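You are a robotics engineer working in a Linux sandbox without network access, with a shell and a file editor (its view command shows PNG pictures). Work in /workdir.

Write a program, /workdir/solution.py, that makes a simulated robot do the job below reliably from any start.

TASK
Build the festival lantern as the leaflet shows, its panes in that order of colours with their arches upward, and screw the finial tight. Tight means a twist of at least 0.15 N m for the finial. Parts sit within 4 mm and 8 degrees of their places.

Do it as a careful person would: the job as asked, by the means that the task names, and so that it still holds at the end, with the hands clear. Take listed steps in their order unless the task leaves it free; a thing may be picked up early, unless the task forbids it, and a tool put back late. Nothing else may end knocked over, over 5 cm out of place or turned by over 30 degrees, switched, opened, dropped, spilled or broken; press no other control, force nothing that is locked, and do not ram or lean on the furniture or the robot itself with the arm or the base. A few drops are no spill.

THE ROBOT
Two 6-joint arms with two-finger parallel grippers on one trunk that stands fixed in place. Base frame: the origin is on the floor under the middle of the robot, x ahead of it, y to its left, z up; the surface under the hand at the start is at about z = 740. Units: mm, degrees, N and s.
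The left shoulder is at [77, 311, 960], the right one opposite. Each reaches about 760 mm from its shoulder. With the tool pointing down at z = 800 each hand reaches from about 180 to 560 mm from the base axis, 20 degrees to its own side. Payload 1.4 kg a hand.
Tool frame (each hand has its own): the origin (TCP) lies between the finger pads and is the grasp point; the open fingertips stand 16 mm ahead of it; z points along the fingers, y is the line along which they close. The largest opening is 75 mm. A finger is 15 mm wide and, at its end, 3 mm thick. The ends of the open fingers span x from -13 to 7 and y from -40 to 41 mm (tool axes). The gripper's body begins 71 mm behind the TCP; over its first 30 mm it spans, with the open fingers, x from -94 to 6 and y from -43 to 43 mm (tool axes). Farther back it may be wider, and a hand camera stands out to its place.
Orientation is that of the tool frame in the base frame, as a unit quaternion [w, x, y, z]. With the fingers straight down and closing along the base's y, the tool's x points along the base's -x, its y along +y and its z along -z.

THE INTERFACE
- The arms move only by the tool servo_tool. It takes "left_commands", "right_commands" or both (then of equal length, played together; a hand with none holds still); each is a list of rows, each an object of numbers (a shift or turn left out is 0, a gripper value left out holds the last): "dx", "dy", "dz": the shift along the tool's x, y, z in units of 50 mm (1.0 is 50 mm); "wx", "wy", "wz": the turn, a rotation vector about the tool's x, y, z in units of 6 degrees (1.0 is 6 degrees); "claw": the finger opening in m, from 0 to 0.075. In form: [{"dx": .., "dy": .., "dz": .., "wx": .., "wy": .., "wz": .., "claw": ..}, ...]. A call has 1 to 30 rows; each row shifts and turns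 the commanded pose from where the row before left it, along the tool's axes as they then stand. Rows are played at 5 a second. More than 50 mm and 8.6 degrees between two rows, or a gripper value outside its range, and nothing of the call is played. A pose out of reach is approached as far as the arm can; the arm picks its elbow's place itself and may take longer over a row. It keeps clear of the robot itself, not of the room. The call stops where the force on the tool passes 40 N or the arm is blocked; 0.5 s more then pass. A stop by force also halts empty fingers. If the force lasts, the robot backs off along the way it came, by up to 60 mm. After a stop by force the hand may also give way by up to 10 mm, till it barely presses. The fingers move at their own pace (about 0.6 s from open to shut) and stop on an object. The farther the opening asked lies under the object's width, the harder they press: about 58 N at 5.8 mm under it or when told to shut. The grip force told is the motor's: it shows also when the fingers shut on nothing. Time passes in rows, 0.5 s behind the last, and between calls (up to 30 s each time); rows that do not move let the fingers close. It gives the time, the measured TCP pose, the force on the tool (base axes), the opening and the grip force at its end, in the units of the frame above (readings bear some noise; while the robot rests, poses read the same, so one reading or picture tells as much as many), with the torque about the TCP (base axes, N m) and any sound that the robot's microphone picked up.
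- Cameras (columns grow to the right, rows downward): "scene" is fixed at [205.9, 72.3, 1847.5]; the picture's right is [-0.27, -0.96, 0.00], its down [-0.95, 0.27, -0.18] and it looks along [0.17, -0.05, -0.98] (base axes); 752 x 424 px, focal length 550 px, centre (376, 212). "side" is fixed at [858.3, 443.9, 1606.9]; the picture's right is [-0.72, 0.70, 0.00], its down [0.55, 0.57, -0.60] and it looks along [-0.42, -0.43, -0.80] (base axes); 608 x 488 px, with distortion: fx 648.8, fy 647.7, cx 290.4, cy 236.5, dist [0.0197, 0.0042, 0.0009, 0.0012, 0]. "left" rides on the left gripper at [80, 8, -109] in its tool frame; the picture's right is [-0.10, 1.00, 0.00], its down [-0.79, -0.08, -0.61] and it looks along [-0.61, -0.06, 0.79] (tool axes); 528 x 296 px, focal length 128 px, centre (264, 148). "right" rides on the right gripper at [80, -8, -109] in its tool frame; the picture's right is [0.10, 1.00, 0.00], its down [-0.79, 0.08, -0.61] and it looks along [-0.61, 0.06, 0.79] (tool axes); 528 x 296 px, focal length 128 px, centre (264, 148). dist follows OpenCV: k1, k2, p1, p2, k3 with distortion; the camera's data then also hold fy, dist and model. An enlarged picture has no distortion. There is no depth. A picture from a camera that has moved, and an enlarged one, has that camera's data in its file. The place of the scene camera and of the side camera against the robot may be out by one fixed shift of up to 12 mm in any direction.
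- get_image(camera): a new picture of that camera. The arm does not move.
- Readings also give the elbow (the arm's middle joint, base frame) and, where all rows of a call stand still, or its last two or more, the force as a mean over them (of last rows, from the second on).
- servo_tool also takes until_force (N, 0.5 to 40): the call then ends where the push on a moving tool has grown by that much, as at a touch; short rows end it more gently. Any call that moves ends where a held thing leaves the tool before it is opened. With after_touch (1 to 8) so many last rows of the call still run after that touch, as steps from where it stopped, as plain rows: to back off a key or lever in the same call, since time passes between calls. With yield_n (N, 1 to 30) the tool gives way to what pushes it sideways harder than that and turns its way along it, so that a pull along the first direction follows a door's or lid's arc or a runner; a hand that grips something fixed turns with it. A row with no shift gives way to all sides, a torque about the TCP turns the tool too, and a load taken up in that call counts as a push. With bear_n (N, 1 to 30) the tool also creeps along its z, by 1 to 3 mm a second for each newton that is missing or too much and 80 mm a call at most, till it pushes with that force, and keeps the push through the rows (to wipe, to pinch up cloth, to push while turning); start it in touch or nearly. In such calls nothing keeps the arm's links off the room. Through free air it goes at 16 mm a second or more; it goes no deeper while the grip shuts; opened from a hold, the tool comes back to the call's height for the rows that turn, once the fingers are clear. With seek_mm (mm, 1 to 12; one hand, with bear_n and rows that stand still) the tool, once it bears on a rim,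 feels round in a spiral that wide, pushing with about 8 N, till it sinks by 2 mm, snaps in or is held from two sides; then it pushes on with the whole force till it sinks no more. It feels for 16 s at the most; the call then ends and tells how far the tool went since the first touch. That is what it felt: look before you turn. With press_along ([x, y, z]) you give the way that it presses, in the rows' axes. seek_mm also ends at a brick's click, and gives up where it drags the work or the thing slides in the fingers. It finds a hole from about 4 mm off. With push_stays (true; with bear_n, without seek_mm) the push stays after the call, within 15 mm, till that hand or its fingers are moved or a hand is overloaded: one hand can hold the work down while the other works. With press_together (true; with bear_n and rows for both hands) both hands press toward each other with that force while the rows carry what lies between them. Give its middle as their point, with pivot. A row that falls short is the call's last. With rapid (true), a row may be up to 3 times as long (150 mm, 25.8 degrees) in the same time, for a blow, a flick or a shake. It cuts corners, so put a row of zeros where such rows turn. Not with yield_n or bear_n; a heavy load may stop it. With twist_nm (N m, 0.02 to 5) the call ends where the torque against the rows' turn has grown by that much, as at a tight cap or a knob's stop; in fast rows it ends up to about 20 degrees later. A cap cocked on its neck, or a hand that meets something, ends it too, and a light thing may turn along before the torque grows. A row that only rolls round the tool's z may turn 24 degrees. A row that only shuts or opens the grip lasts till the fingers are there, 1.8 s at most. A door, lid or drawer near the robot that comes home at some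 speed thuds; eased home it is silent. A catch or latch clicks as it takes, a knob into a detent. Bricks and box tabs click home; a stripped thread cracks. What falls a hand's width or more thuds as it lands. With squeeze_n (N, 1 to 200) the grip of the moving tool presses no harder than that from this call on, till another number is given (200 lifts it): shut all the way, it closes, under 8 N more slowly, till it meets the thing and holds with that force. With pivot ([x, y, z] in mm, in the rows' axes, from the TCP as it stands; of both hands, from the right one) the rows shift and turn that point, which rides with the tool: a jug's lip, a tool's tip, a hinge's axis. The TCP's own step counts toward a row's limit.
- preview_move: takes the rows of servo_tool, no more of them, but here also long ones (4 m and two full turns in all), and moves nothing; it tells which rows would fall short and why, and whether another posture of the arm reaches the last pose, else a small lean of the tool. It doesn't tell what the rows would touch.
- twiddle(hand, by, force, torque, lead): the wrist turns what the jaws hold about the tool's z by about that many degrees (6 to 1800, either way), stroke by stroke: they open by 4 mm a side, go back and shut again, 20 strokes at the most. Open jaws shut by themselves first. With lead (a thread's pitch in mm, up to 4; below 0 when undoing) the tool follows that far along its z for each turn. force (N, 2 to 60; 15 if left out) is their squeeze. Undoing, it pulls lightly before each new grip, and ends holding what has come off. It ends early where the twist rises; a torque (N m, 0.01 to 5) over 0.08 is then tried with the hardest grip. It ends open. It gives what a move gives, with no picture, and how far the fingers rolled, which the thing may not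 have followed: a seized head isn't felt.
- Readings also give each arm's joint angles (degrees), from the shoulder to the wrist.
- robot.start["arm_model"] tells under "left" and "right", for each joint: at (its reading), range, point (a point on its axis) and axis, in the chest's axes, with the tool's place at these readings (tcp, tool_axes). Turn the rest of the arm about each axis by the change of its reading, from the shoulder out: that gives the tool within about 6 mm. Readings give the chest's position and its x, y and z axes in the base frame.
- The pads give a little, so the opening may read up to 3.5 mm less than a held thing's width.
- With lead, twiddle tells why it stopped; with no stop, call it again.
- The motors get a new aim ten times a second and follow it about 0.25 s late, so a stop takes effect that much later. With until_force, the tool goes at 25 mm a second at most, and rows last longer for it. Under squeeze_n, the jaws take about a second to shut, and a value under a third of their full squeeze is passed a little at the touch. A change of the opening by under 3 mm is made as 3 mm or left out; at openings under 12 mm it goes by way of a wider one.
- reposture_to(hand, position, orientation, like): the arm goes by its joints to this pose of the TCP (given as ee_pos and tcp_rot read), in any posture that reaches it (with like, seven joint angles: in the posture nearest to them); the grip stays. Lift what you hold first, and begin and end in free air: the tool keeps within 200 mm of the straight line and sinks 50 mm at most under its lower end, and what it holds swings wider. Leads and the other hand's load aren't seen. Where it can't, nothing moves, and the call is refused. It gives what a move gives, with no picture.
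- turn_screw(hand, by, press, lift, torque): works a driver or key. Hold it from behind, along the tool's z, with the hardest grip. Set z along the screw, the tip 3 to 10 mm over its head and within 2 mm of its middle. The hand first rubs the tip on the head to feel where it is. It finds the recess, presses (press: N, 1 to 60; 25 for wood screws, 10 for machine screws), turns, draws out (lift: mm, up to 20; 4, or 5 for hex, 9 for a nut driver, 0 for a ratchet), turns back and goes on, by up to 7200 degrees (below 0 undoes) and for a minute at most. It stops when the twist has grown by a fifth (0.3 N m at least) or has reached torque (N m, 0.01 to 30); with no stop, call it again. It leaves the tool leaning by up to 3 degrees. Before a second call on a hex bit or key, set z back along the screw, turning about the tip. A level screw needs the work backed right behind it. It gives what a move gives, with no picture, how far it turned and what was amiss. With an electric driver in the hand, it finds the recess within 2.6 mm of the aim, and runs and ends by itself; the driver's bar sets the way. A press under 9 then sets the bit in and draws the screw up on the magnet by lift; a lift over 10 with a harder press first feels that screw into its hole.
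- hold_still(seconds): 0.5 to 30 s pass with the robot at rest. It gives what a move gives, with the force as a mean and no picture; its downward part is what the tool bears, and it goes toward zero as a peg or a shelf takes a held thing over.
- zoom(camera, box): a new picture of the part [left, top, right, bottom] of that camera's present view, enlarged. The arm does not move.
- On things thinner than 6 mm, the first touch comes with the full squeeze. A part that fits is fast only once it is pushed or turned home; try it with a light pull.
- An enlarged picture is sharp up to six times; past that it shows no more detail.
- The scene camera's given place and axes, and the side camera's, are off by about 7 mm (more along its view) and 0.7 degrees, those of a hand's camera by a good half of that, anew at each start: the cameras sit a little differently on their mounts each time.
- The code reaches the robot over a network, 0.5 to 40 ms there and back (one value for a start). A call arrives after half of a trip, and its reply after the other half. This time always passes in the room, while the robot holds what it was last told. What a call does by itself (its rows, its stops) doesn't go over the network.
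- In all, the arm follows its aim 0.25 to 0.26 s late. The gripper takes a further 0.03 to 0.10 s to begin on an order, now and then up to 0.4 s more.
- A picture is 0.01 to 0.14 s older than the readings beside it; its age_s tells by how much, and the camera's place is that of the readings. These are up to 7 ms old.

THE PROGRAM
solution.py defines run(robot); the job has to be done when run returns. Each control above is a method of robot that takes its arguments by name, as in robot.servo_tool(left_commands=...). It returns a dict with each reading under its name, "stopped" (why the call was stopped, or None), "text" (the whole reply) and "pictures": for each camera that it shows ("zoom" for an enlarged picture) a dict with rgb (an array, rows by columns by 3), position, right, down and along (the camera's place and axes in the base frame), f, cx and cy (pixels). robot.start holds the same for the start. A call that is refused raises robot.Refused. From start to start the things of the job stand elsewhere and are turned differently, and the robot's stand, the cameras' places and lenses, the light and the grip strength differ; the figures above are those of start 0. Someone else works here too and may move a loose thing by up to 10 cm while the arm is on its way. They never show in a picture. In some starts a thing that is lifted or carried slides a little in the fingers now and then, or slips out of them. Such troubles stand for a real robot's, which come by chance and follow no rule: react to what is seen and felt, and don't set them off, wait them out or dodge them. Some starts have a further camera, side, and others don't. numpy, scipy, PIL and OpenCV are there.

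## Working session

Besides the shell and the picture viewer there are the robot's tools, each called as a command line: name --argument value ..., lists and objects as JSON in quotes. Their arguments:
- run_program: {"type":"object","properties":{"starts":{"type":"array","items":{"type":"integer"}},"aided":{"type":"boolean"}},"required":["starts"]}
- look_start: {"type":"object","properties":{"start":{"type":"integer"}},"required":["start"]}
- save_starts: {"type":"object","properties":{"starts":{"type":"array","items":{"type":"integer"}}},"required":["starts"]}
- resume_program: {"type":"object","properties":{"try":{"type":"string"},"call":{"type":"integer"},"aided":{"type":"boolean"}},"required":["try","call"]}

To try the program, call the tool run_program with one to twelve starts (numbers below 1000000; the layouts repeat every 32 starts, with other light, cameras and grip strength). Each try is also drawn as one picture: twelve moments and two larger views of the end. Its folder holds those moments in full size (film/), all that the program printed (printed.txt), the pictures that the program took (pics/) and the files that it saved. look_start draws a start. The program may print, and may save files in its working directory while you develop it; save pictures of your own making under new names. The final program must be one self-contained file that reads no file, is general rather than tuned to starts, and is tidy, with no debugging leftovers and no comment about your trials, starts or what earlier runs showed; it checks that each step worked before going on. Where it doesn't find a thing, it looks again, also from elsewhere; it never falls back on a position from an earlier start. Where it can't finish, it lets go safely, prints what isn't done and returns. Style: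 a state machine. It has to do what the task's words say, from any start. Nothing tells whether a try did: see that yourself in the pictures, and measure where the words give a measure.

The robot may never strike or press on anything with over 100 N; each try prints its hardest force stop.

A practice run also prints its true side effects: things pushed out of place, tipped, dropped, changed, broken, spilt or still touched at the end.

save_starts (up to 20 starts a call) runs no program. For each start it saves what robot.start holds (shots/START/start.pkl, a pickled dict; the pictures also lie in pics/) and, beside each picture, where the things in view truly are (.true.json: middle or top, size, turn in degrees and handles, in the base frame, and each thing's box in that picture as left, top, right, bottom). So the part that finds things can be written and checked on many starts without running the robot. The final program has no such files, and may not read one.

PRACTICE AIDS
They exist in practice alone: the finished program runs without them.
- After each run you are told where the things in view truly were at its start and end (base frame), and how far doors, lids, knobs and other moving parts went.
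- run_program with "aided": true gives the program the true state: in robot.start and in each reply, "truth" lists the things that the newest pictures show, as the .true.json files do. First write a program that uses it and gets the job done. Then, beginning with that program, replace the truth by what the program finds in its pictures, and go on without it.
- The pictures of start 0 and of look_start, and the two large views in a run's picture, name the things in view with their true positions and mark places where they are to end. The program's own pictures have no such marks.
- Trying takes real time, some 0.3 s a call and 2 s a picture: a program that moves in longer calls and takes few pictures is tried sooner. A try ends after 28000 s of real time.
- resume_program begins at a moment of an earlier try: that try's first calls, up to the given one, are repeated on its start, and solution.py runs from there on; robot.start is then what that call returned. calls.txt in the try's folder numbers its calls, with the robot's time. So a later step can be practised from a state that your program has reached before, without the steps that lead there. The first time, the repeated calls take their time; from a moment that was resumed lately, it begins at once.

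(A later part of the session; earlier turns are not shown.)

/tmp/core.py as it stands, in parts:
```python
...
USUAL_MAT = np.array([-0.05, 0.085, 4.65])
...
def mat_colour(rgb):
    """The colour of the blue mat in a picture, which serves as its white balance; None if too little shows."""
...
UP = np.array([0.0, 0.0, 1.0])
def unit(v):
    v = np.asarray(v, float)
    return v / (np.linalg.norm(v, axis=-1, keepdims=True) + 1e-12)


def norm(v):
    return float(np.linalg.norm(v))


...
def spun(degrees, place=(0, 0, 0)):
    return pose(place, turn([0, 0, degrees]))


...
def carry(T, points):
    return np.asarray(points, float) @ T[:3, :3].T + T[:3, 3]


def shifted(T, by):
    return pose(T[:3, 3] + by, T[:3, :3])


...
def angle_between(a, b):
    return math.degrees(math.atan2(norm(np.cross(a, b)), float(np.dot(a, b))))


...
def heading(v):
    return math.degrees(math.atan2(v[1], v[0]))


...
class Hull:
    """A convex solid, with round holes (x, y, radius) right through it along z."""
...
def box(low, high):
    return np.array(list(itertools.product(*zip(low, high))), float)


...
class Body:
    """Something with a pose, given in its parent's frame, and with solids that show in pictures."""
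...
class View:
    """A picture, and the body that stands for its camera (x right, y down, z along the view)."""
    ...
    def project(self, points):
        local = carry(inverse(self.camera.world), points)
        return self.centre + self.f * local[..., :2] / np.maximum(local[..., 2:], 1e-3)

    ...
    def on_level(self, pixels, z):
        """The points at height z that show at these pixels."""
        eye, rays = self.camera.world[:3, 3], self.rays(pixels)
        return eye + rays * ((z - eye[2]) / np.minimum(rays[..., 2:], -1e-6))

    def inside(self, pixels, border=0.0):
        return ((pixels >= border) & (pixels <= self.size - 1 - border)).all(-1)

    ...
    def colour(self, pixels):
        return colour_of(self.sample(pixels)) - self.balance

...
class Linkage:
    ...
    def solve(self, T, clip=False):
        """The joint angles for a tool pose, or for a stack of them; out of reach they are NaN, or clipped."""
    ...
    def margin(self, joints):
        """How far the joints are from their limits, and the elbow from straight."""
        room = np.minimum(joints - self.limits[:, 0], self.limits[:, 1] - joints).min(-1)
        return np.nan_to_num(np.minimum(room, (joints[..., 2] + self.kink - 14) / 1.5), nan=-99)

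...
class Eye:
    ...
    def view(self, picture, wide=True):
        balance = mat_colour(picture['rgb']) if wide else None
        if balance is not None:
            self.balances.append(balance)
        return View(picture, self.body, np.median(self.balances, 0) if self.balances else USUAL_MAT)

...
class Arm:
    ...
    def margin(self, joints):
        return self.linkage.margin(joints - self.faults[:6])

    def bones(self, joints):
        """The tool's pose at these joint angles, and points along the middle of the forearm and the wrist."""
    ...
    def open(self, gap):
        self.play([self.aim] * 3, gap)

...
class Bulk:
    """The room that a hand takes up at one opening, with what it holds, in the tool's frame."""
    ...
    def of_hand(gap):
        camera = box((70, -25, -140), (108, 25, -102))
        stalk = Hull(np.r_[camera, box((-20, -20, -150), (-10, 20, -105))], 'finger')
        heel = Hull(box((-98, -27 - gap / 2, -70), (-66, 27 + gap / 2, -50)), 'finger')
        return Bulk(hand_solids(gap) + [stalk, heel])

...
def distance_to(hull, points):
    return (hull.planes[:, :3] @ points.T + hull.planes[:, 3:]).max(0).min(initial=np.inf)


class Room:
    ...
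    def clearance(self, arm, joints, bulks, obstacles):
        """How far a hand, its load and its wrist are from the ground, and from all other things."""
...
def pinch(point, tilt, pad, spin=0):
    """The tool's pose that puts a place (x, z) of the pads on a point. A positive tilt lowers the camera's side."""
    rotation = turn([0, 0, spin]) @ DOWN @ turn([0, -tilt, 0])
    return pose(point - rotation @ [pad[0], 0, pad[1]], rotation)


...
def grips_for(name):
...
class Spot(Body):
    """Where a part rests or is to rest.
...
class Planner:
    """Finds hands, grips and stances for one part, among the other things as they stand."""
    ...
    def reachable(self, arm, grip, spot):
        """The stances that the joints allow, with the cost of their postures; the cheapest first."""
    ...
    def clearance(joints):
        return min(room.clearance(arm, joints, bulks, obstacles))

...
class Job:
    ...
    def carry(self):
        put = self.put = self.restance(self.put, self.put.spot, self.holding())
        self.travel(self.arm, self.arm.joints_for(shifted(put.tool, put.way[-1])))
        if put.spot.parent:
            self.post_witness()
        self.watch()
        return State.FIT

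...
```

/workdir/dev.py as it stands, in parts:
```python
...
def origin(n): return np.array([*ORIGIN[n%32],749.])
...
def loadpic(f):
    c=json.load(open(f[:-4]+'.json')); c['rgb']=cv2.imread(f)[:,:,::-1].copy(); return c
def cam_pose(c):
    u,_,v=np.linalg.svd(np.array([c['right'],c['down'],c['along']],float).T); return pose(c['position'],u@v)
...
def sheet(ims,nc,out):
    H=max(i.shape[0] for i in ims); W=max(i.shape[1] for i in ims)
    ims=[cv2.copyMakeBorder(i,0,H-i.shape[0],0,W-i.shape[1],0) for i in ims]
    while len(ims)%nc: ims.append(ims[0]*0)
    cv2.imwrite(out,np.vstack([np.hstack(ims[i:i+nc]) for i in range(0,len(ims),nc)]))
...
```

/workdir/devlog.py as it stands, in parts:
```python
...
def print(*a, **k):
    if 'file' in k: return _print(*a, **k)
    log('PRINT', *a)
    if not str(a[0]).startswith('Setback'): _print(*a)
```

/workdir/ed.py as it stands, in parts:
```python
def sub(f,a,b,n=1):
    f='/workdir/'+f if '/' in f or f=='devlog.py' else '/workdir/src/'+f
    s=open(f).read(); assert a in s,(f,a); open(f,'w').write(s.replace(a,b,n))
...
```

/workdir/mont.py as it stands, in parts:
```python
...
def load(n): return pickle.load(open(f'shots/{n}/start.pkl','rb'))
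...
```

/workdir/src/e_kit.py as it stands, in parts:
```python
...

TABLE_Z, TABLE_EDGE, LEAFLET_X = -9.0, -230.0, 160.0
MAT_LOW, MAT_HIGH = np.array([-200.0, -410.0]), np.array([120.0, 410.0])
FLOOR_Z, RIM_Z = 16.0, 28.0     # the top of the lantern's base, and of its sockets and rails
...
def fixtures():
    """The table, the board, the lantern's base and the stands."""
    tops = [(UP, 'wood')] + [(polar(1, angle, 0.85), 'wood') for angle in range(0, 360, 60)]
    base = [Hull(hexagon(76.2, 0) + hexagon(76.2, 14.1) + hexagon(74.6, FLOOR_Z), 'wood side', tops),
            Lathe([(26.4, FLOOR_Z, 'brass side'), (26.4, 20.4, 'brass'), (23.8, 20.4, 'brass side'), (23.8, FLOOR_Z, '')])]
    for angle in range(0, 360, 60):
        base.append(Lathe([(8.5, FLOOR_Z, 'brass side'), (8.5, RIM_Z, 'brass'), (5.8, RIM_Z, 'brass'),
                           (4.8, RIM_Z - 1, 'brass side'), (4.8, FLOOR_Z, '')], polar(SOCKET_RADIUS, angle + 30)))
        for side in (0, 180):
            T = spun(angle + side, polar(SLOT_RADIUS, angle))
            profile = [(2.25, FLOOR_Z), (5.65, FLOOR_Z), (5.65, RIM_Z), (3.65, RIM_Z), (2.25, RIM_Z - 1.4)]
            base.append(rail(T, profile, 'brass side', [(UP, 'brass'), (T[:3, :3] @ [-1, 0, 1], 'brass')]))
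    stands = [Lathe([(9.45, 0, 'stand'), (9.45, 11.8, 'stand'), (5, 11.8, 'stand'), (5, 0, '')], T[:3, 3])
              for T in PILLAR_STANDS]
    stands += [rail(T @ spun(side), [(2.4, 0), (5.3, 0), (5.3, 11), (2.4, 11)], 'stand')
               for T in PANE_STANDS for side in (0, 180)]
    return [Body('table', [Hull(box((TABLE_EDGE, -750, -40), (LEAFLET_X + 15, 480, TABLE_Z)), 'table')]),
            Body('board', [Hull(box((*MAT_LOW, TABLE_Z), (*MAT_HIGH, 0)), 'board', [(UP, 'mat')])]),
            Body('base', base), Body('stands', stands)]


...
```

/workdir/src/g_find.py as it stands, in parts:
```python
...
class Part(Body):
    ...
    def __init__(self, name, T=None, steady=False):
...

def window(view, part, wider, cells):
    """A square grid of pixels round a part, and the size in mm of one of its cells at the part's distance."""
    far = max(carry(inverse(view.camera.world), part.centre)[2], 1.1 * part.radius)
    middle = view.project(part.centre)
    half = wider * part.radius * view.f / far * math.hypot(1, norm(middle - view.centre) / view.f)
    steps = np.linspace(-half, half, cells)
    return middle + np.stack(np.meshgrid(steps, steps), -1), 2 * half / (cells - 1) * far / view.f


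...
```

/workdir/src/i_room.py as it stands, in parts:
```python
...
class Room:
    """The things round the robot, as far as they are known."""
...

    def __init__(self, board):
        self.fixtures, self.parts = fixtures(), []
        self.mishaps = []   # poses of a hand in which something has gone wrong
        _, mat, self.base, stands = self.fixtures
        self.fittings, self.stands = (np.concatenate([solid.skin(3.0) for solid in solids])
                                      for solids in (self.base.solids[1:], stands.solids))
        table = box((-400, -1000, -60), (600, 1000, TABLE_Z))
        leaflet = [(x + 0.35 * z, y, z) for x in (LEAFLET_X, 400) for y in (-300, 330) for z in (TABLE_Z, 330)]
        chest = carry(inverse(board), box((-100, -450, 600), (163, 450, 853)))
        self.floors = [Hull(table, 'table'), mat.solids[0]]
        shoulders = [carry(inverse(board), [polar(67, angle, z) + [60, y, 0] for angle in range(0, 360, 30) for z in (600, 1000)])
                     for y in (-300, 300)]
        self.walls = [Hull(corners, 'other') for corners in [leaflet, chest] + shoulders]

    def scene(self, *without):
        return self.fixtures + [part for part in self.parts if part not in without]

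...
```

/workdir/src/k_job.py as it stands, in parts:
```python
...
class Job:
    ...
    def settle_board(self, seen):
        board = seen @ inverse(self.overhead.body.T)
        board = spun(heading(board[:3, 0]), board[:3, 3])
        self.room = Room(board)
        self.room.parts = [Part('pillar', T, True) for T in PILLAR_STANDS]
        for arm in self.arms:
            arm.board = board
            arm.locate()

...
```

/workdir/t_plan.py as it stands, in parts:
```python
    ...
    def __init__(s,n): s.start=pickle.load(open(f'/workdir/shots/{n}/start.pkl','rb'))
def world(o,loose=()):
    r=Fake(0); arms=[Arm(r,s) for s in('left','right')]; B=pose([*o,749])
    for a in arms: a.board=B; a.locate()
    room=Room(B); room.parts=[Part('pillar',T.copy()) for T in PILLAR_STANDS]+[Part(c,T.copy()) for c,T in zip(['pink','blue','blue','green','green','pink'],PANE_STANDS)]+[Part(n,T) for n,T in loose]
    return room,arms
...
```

```bash
cd /workdir && cat > /tmp/a.py <<'E'
from t_plan import *
room,arms=world((565,70)); a=arms[1]; print(a.linkage.limits.T, a.linkage.kink, a.linkage.root)
for z in (752,765):
  for t in (30,40,45,50,52,54,56,60):
    r=np.arange(500,780,1.); q=a.linkage.solve(np.array([pinch(np.array([60+x,-300,z]),t,(0.8,12.5)) for x in r])); m=a.linkage.margin(q)
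    print(z,t,r[m>3].max(),r[m>0].max(),r[m>-5].max(),end=' | ')
  print()
for n in range(12):
    f=glob.glob(f'shots/{n}/pics/*scene*.true.json')[0]; t=json.load(open(f)); t=t['things'] if isinstance(t,dict) else t
    print(n,[(x['name'].split()[-1][:3],*map(int,x['centre'][:2]),int(min(norm(np.subtract(x['centre'][:2],(60,s))) for s in(300,-300)))) for x in t if x['name'].split()[-1] not in('pillar','pane')])
E
python3 -c "import sys; sys.path.insert(0,'.'); exec(open('/tmp/a.py').read())" | head -30; tail -15 t_plan.py | cut -c1-250
```

```text
[[-148.  -88.    2.  -88.    2. -118.]
 [ 173.  118.  175.   88.  178.  118.]] -13.748599256593138 [  60.1 -300.   959.9]
752 30 616.0 618.0 622.0 | 752 40 657.0 660.0 663.0 | 752 45 676.0 679.0 682.0 | 752 50 694.0 697.0 700.0 | 752 52 700.0 703.0 706.0 | 752 54 707.0 710.0 713.0 | 752 56 713.0 716.0 719.0 | 752 60 724.0 727.0 730.0 | 
765 30 615.0 617.0 620.0 | 765 40 657.0 659.0 662.0 | 765 45 676.0 679.0 682.0 | 765 50 694.0 697.0 700.0 | 765 52 701.0 704.0 707.0 | 765 54 707.0 710.0 713.0 | 765 56 713.0 716.0 719.0 | 765 60 725.0 728.0 731.0 | 
0 [('hol', 579, 41, 580), ('can', 244, -191, 213), ('rin', 480, -230, 425), ('dom', 413, -434, 377)]
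1 [('hol', 267, -12, 354), ('can', 245, -304, 185), ('rin', 519, -204, 468), ('dom', 474, -363, 418)]
2 [('hol', 329, -5, 399), ('can', 245, -17, 338), ('rin', 455, -347, 397), ('dom', 481, -522, 475)]
3 [('hol', 434, 47, 451), ('can', 351, -155, 325), ('rin', 517, -179, 472), ('dom', 454, -382, 402)]
4 [('hol', 339, 14, 399), ('can', 344, -77, 361), ('rin', 520, -244, 463), ('dom', 431, -427, 392)]
5 [('hol', 267, 27, 342), ('can', 440, -426, 400), ('rin', 331, -213, 284), ('dom', 524, -290, 464)]
6 [('hol', 305, 78, 330), ('can', 376, -472, 359), ('rin', 556, -171, 512), ('dom', 593, -416, 545)]
7 [('hol', 504, -482, 479), ('can', 325, -13, 390), ('rin', 514, -318, 454), ('dom', 633, -473, 598)]
8 [('hol', 258, -29, 335), ('can', 287, -147, 273), ('rin', 480, -280, 420), ('dom', 314, -394, 270)]
9 [('hol', 241, -38, 318), ('can', 200, -336, 144), ('rin', 357, -230, 305), ('dom', 422, -401, 375)]
10 [('hol', 306, 84, 327), ('can', 295, -74, 326), ('rin', 480, -230, 425), ('dom', 600, -399, 549)]
11 [('hol', 304, -38, 358), ('can', 385, -405, 341), ('rin', 569, -205, 517), ('dom', 622, -410, 572)]
            if not take: out.append(f'{name} {goal.world[:2,3]} NONE {p.T[:3,3]} {p.T[:3,2]}'); break
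            arm=take.arm; rr=''
            try:
                arm.joints=arm.joints_for(shifted(take.tool,take.way[-1])); arm.load=p; p.parent=arm.tool; p.T=inverse(take.grip.T)
                rr=len(route(room,arm,arm.joints_for(shifted(put.tool,put.way[-1])),take.grip.width))
            except Setback as e: rr='NO ROUTE'
            arm.load=None; p.parent=None; p.T=put.seat; arm.joints=arm.joints_for(shifted(put.tool,put.way[-1])); w=arms[arm is arms[0]]; j=lookout(room,w,arm); rr=f'{rr} look '+('NONE' if j is None else str(carry(w.pose_at(j),w.eye.body.T[:3,3])[:2]
            out.append(f'{name} {put.seat[:2,3].round()} {cost:.1f} w{take.grip.width} g{carry(take.grip.T,PADS[:3,3]).round()} | {desc(take,pl)} | {desc(put,pl)} rows {rr} {time.time()-t:.0f}s'+('' if put.spot is goal else ' REST'))
            if put.spot is goal: break
        p.T=goal.world; done.append(p)
    return '\n'.join(out)
if __name__=='__main__':
    from multiprocessing import Pool
    S=pickle.load(open('s006.pkl','rb'))
    print('\n'.join(Pool(2).map(one,[(ORIGIN[n%32],S[n][2]) for n in map(int,sys.argv[1:])])))
```

```bash
cd /workdir && cat > /tmp/a.py <<'E'
from t_plan import *
S=pickle.load(open('s006.pkl','rb'))
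room,arms=world((565,70),S[35][2]); a=arms[1]; p=[p for p in room.parts if p.name=='finial'][0]; pl=Planner(room,arms,p); print([(q.name,q.T[:3,3].round()) for q in room.parts[12:]])
for g in grips_for('finial'):
    for s,j in pl.reachable(a,g,Spot(p.T))[:3]:
        T,links=a.bones(j[0]); b=Bulk.of_hand(42); skin=carry(T,b.skin)
        print(round(angle_between(T[:3,2],-UP)),a.margin(j).round(),np.round(room.clearance(a,j[0],[b],pl.obstacles),1),round(distance_to(room.walls[0],skin),1))
E
python3 -c "import sys; sys.path.insert(0,'.'); exec(open('/tmp/a.py').read())" | head -30; ls shots/3/pics; python3 crop.py 2>&1 | head -3; cat crop.py | head
```

```text
[('dome', array([-111., -448.,   -4.])), ('ring', array([ -48., -249.,    0.])), ('candle', array([-204., -225.,   -1.])), ('holder', array([-132.,  -23.,    1.])), ('bead', array([-197., -335.,    0.])), ('finial', array([ 173., -325.,    6.]))]
44 [ 6. 13.  6.  5.] [ 6.4 -3.8] 0.2
45 [ 5. 12.  5.  5.] [ 2.4 -5.5] -1.5
45 [ 5. 12.  5.  4.] [ 2.7 -2.4] 1.6
000_left.json
000_left.png
000_left.true.json
000_right.json
000_right.png
000_right.true.json
000_scene.json
000_scene.png
000_scene.true.json
000_side.json
000_side.png
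000_side.true.json
Traceback (most recent call last):
  File "/workdir/crop.py", line 3, in <module>
    out,s,nc=sys.argv[1],float(sys.argv[2]),int(sys.argv[3]); x0,y0,x1,y1=map(int,sys.argv[4:8])
import sys,cv2,numpy as np
# crop.py out scale ncols x0 y0 x1 y1 files...
out,s,nc=sys.argv[1],float(sys.argv[2]),int(sys.argv[3]); x0,y0,x1,y1=map(int,sys.argv[4:8])
ims=[cv2.putText(cv2.resize(cv2.imread(f)[y0:y1,x0:x1],None,fx=s,fy=s,interpolation=cv2.INTER_CUBIC),f.split('/')[-1][:8],(2,12),0,.45,(0,255,0)) for f in sys.argv[8:]]
while len(ims)%nc: ims.append(ims[0]*0)
cv2.imwrite(out,np.vstack([np.hstack(ims[i:i+nc]) for i in range(0,len(ims),nc)]))
```

View /workdir/shots/3/pics/000_scene.png

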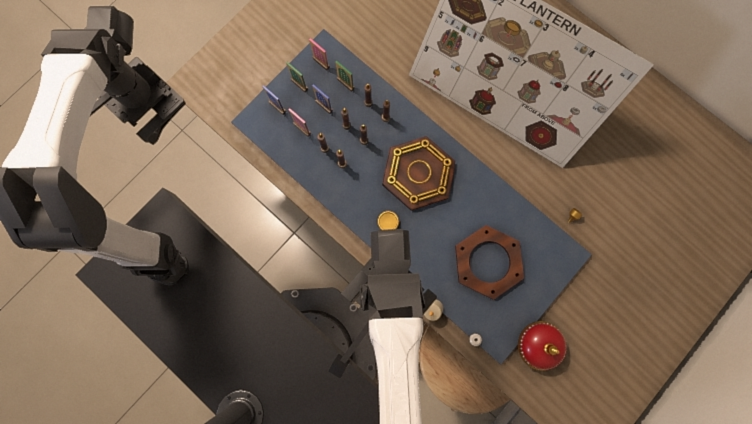

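```bash
cd /workdir && cat > /tmp/a.py <<'E'
from dev import *
def V(n):
    c=loadpic(f'shots/{n}/pics/000_scene.png'); return View(c,Body('c',T=shifted(cam_pose(c),-origin(n))),USUAL_MAT)
v=V(3); print(v.on_level(np.array([[410,75],[563,165.]]),-9))
for z in (200,250,300,330): print(z,v.on_level(np.array([[652,65.]]),z))
ims=[]
for n in range(12):
    v=V(n); im=v.rgb[:,:,::-1].copy()
    Q=v.project(np.array([(190,-215,-9),(190,215,-9),(190+.27*310,215,300),(190+.27*310,-215,300)],float)).astype(int); cv2.polylines(im,[Q],True,(0,255,0),1)
    c=v.project(np.array([220,0,110.])).astype(int); im=cv2.copyMakeBorder(im,200,200,200,200,0); ims.append(im[c[1]+200-110:c[1]+200+110,c[0]+200-170:c[0]+200+170])
sheet(ims,4,'/tmp/h.png')
E
python3 -c "import sys; sys.path.insert(0,'.'); exec(open('/tmp/a.py').read())" | head -30
```

```text
[[ 174.8   180.38   -9.  ]
 [ 247.82 -235.97   -9.  ]]
200 [[ 431.29 -218.75  200.  ]]
250 [[ 392.64 -213.92  250.  ]]
300 [[ 353.98 -209.1   300.  ]]
330 [[ 330.79 -206.21  330.  ]]
```

View /tmp/h.png

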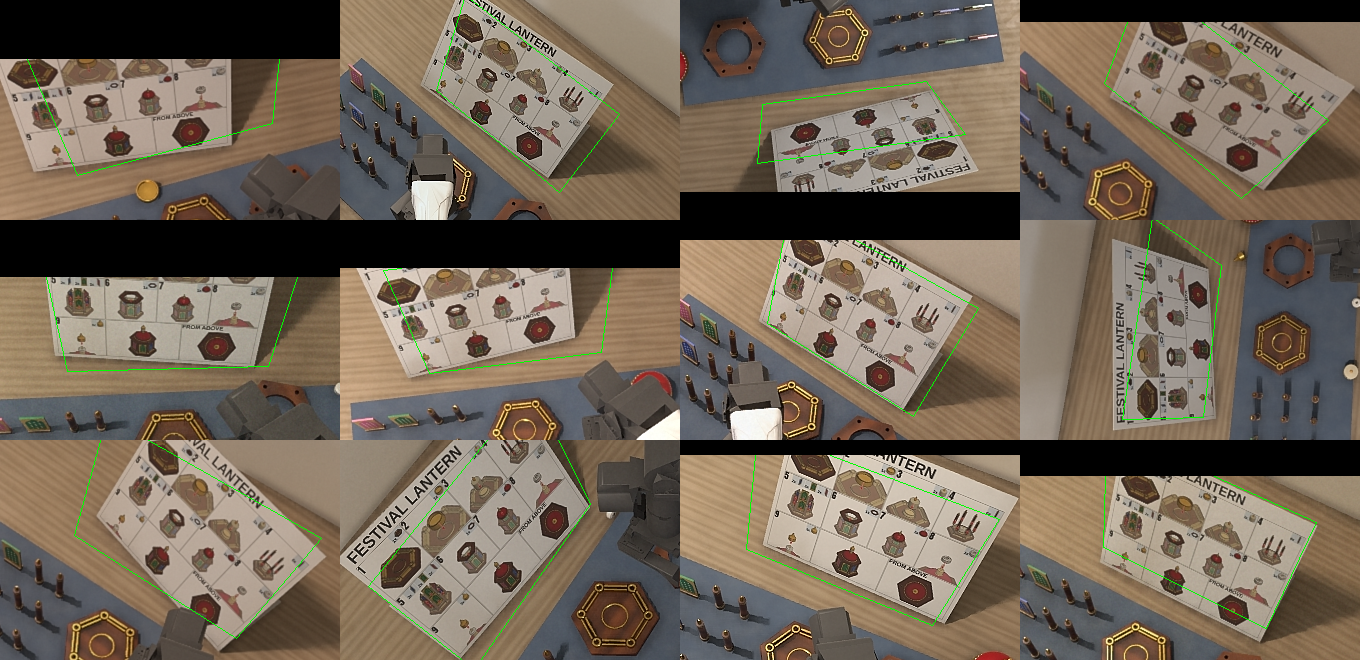

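```bash
cd /workdir && sed -n 1,30p src/b2_colours.py | cut -c1-170; sed -n '/^def colour_of/,/^def likelihood/p' src/b2_colours.py; cat t_find.py | head -40 | cut -c1-220
```

```text
# ---------------------------------------------------------------------------- colours

# Each material has two typical looks, relative to the blue mat in the same picture:
# (share, mean, deviations, correlations) of the logarithms of red / green, blue / green and green.
COLOURS = {
    'other': [(0.50, (0.160, -0.200, -0.60), (0.150, 0.150, 0.60), (-0.60, 0.00, 0.00)),
              (0.50, (0.150, -0.200, 0.45), (0.070, 0.090, 0.35), (-0.60, 0.00, 0.00))],
    'mat': [(0.11, (0.004, -0.011, -0.61), (0.022, 0.024, 0.18), (-0.21, -0.11, 0.12)),
            (0.89, (-0.000, 0.001, -0.02), (0.018, 0.019, 0.13), (-0.24, -0.08, 0.07))],
    'table': [(0.04, (0.253, -0.346, -0.51), (0.032, 0.054, 0.23), (-0.77, 0.01, 0.02)),
              (0.96, (0.250, -0.341, 0.22), (0.021, 0.025, 0.17), (-0.46, -0.56, 0.36))],
    'board': [(0.60, (0.290, -0.400, -1.00), (0.040, 0.060, 0.30), (-0.30, 0.00, 0.00)),
              (0.40, (0.280, -0.380, -0.30), (0.040, 0.060, 0.30), (-0.30, 0.00, 0.00))],
    'wood': [(0.54, (0.520, -0.418, -0.48), (0.054, 0.063, 0.21), (-0.78, 0.46, -0.21)),
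             (0.46, (0.442, -0.326, -0.26), (0.077, 0.063, 0.21), (-0.90, -0.62, 0.54))],
    'wood side': [(0.74, (0.554, -0.344, -1.16), (0.055, 0.082, 0.23), (-0.63, -0.07, -0.24)),
                  (0.26, (0.395, -0.165, -1.01), (0.103, 0.072, 0.30), (-0.76, -0.48, 0.13))],
    'bore': [(0.60, (0.540, -0.320, -2.10), (0.160, 0.150, 0.40), (-0.50, 0.30, -0.40)),
             (0.40, (0.550, -0.450, -1.40), (0.140, 0.250, 0.35), (-0.50, 0.00, 0.00))],
    'brass': [(0.84, (0.355, -0.907, 0.16), (0.046, 0.088, 0.25), (-0.82, -0.76, 0.62)),
              (0.16, (0.059, -0.282, 0.85), (0.041, 0.191, 0.11), (-0.59, -0.08, 0.09))],
    'brass side': [(0.18, (0.841, -1.171, -1.51), (0.163, 0.263, 0.36), (0.54, -0.76, -0.84)),
                   (0.82, (0.696, -1.190, -0.86), (0.115, 0.201, 0.29), (-0.76, -0.64, 0.44))],
    'gilt': [(0.24, (0.408, -0.813, -0.51), (0.175, 0.174, 0.21), (-0.60, -0.21, 0.05)),
             (0.76, (0.359, -0.862, -0.10), (0.069, 0.181, 0.32), (-0.80, -0.65, 0.44))],
    'frame': [(0.06, (0.183, -0.413, -0.21), (0.449, 0.273, 0.44), (0.53, -0.41, 0.04)),
              (0.94, (0.316, -0.687, 0.00), (0.035, 0.097, 0.18), (-0.55, -0.41, 0.17))],
    'flame': [(0.52, (0.479, -0.949, -0.17), (0.018, 0.048, 0.21), (-0.23, -0.18, 0.02)),
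              (0.48, (0.416, -0.835, 0.23), (0.045, 0.146, 0.26), (-0.67, -0.11, -0.52))],
def colour_of(rgb):
    """Two colour ratios and the brightness, all as logarithms."""
    logs = np.log(np.asarray(rgb, np.float32) + 6.0)
    return np.stack([logs[..., 0] - logs[..., 1], logs[..., 2] - logs[..., 1], logs[..., 1]], -1)


def mat_colour(rgb):
    """The colour of the blue mat in a picture, which serves as its white balance; None if too little shows."""
    colour = colour_of(cv2.blur(rgb, (5, 5))[::3, ::3]).reshape(-1, 3)
    blue = colour[:, 1] - colour[:, 0]
    colour = colour[(blue > -0.02) & (blue < 0.42) & (colour[:, 1] > 0.0) & (np.abs(colour[:, 2] - 4.55) < 0.55)]
    if len(colour) < 300:
        return None
    return np.median(colour[colour[:, 2] >= np.median(colour[:, 2])], 0)


def likelihood(colour, material):
from dev import *
def truth(n):
    d={}
    for cam in ('scene','side','left','right'):
        for t in json.load(open(f'shots/{n%32}/pics/000_{cam}.true.json'))['things']: d[t['name'].split()[-1]]=np.array(t['centre'])-origin(n)
    return d
def one(n):
    d=f'runs/006_start{n}/pics/'; P=[loadpic(d+f) for f in('004_scene.png','006_zoom.png','007_zoom.png','008_zoom.png')]; t=time.time()
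    cam=Body('cam',T=cam_pose(P[0])); bal=mat_colour(P[0]['rgb']); vs=[View(p,cam,bal) for p in P]
    B=find_board(vs[0],749); cam.T=inverse(B)@cam.T; scene=stocked()
    Match(vs[:1],scene,{cam:[25,25,25,1.5,1.5,1.5]},[14,8,5]); m=Match(vs[1:],scene,{cam:[10,10,10,.6,.6,.6]},[6,4])
    B2=cam_pose(P[0])@inverse(cam.T); out=f'{n} {B[:3,3]-origin(n)} {B2[:3,3]-origin(n)} {turn_vector(B2[:3,:3])} {np.round(m.support(),2)} {time.time()-t:.1f}s\n  '; tr=truth(n)
    for k in('dome','ring','candle','holder','bead','finial'):
        p=Part(k); t=time.time(); ok=find_part(vs[1:],p,scene,(-240,-620),(175,440))
        if ok:
            v=min(vs[1:],key=lambda v:np.abs((v.project(p.centre)-v.size/2)/v.size).max()); T=p.T; s=settle([v],p,scene,False); p.T=T; scene.append(p)
            out+=f'{k} {np.round(p.centre-tr.get(k,0))} t{angle_between(p.T[:3,2],UP):.0f} {s[1]:.2f}/{s[2]:.2f} {time.time()-t:.1f}s; '
        else: out+=k+' MISSING; '
    ims=[]
    for p in scene[16:]:
        v=min(vs[1:],key=lambda v:np.abs((v.project(p.centre)-v.size/2)/v.size).max()); c=v.project(p.centre); s=70/(p.radius*v.f/norm(p.centre-cam.T[:3,3]))
        ims.append(cv2.getRectSubPix(overlay(v,scene,s,only=[p],spacing=2/s),(170,170),tuple(map(float,(c+.5)*s))))
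    return out,ims+[ims[0]*0]*(6-len(ims)),(cam.T,bal,[(p.name,p.T) for p in scene[16:]])
if __name__=='__main__':
    from multiprocessing import Pool
    N=[32,33,34,35,38,39,40,41]; R=Pool(2).map(one,N); print('\n'.join(r[0] for r in R)); sheet(sum([r[1] for r in R],[]),12,'v/a.png'); pickle.dump(dict(zip(N,[r[2] for r in R])),open('s006.pkl','wb'))
```

```bash
cd /workdir && python3 - <<'E'
from ed import *
f='src/e_kit.py'
sub(f,"TABLE_Z, TABLE_EDGE, LEAFLET_X = -9.0, -230.0, 160.0\n","TABLE_Z, TABLE_LOW, TABLE_HIGH = -9.0, (-230.0, -750.0), (420.0, 480.0)\nLEAFLET = np.array([(0, -211, 0), (0, 211, 0), (130, 211, 268), (130, -211, 268)], float)   # about the middle of its foot\n")
sub(f,"Hull(box((TABLE_EDGE, -750, -40), (LEAFLET_X + 15, 480, TABLE_Z)), 'table')","Hull(box((*TABLE_LOW, -40), (*TABLE_HIGH, TABLE_Z)), 'table')")
sub('src/g_find.py',"def window(view",'''def find_leaflet(view):
    """The leaflet's pose, from its pale lower outline against the table."""
    outline = np.concatenate([np.linspace(a, b, 30) for a, b in (LEAFLET[:2], LEAFLET[[1, 2]], LEAFLET[[0, 3]])])
    outline = outline[outline[:, 2] < 200]
    inward = 7 * np.where(outline[:, 2:] == 0, unit(LEAFLET[3] - LEAFLET[0]), -np.sign(outline * [0, 1, 0]))
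    places = np.mgrid[150:270:5, -120:121:6, TABLE_Z:TABLE_Z + 1].reshape(3, -1).T
    best = (-np.inf, None)
    for yaw in range(-16, 17, 2):
        pixels = [view.project(places[:, None] + carry(spun(yaw), outline + side * inward)) for side in (1, -1)]
        inner, outer = (np.tanh((view.colour(each) @ [-1, 1, 0] + 0.44) / 0.08) for each in pixels)
        score = ((inner - outer) * view.inside(pixels[0]) * view.inside(pixels[1])).sum(1)
        best = max(best, (score.max(), spun(yaw, places[score.argmax()])), key=lambda pair: pair[0])
    return best[1]


def window(view''')
f='src/i_room.py'
sub(f,"    def __init__(self, board):\n","    def __init__(self, board, leaflet):\n")
sub(f,"        leaflet = [(x + 0.35 * z, y, z) for x in (LEAFLET_X, 400) for y in (-300, 330) for z in (TABLE_Z, 330)]\n",
"""        self.leaflet = Body('leaflet', [Hull(np.r_[LEAFLET, LEAFLET * [0, 1, 0] + [150, 0, 0]], 'other')], leaflet)
        leaflet = carry(leaflet, (self.leaflet.solids[0].corners - [75, 0, 0]) * [1.12, 1.02, 1.1] + [75, 0, 0])
""")
sub(f,"        return self.fixtures + [part for part in self.parts if part not in without]","        return self.fixtures + [self.leaflet] + [part for part in self.parts if part not in without]")
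f='src/k_job.py'
sub(f,"        self.room = Room(board)\n","        self.room = Room(board, find_leaflet(self.overhead.wide))\n")
sub('./t_plan.py',"def world(o,loose=()):","def world(o,loose=(),leaf=None):")
sub('./t_plan.py',"room=Room(B);","room=Room(B,spun(0,(200,0,-9)) if leaf is None else leaf);")
E
cat > /tmp/a.py <<'E'
from dev import *
ims=[]
for n in range(12):
    c=loadpic(f'shots/{n}/pics/000_scene.png'); v=View(c,Body('c',T=shifted(cam_pose(c),-origin(n))),mat_colour(c['rgb'])); t=time.time(); T=find_leaflet(v); print(n,T[:2,3],round(heading(T[:3,0])),f'{time.time()-t:.1f}s',end='; ')
    im=v.rgb[:,:,::-1].copy()
    Q=v.project(carry(T,LEAFLET)).astype(int); cv2.polylines(im,[Q],True,(0,255,0),1)
    c=v.project(np.array([220,0,110.])).astype(int); im=cv2.copyMakeBorder(im,200,200,200,200,0); ims.append(im[c[1]+200-110:c[1]+200+110,c[0]+200-170:c[0]+200+170])
sheet(ims,4,'/tmp/h.png')
E
python3 -c "import sys; sys.path.insert(0,'.'); exec(open('/tmp/a.py').read())" | head -30; grep -n "TABLE_EDGE\|LEAFLET_X" src/* *.py | grep -v solution | head
```

```text
0 [195.  96.] -8 0.2s; 1 [185.  42.] 4 0.2s; 2 [230.  12.] 6 0.2s; 3 [205. -30.] 10 0.2s; 4 [210.  30.] -4 0.2s; 5 [210.  54.] 8 0.2s; 6 [185.  18.] 2 0.2s; 7 [190.   6.] 10 0.2s; 8 [200.   0.] -16 0.2s; 9 [205.   6.] -6 0.2s; 10 [210. -24.] 0 0.2s; 11 [150. -12.] 0 0.2s; 
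```

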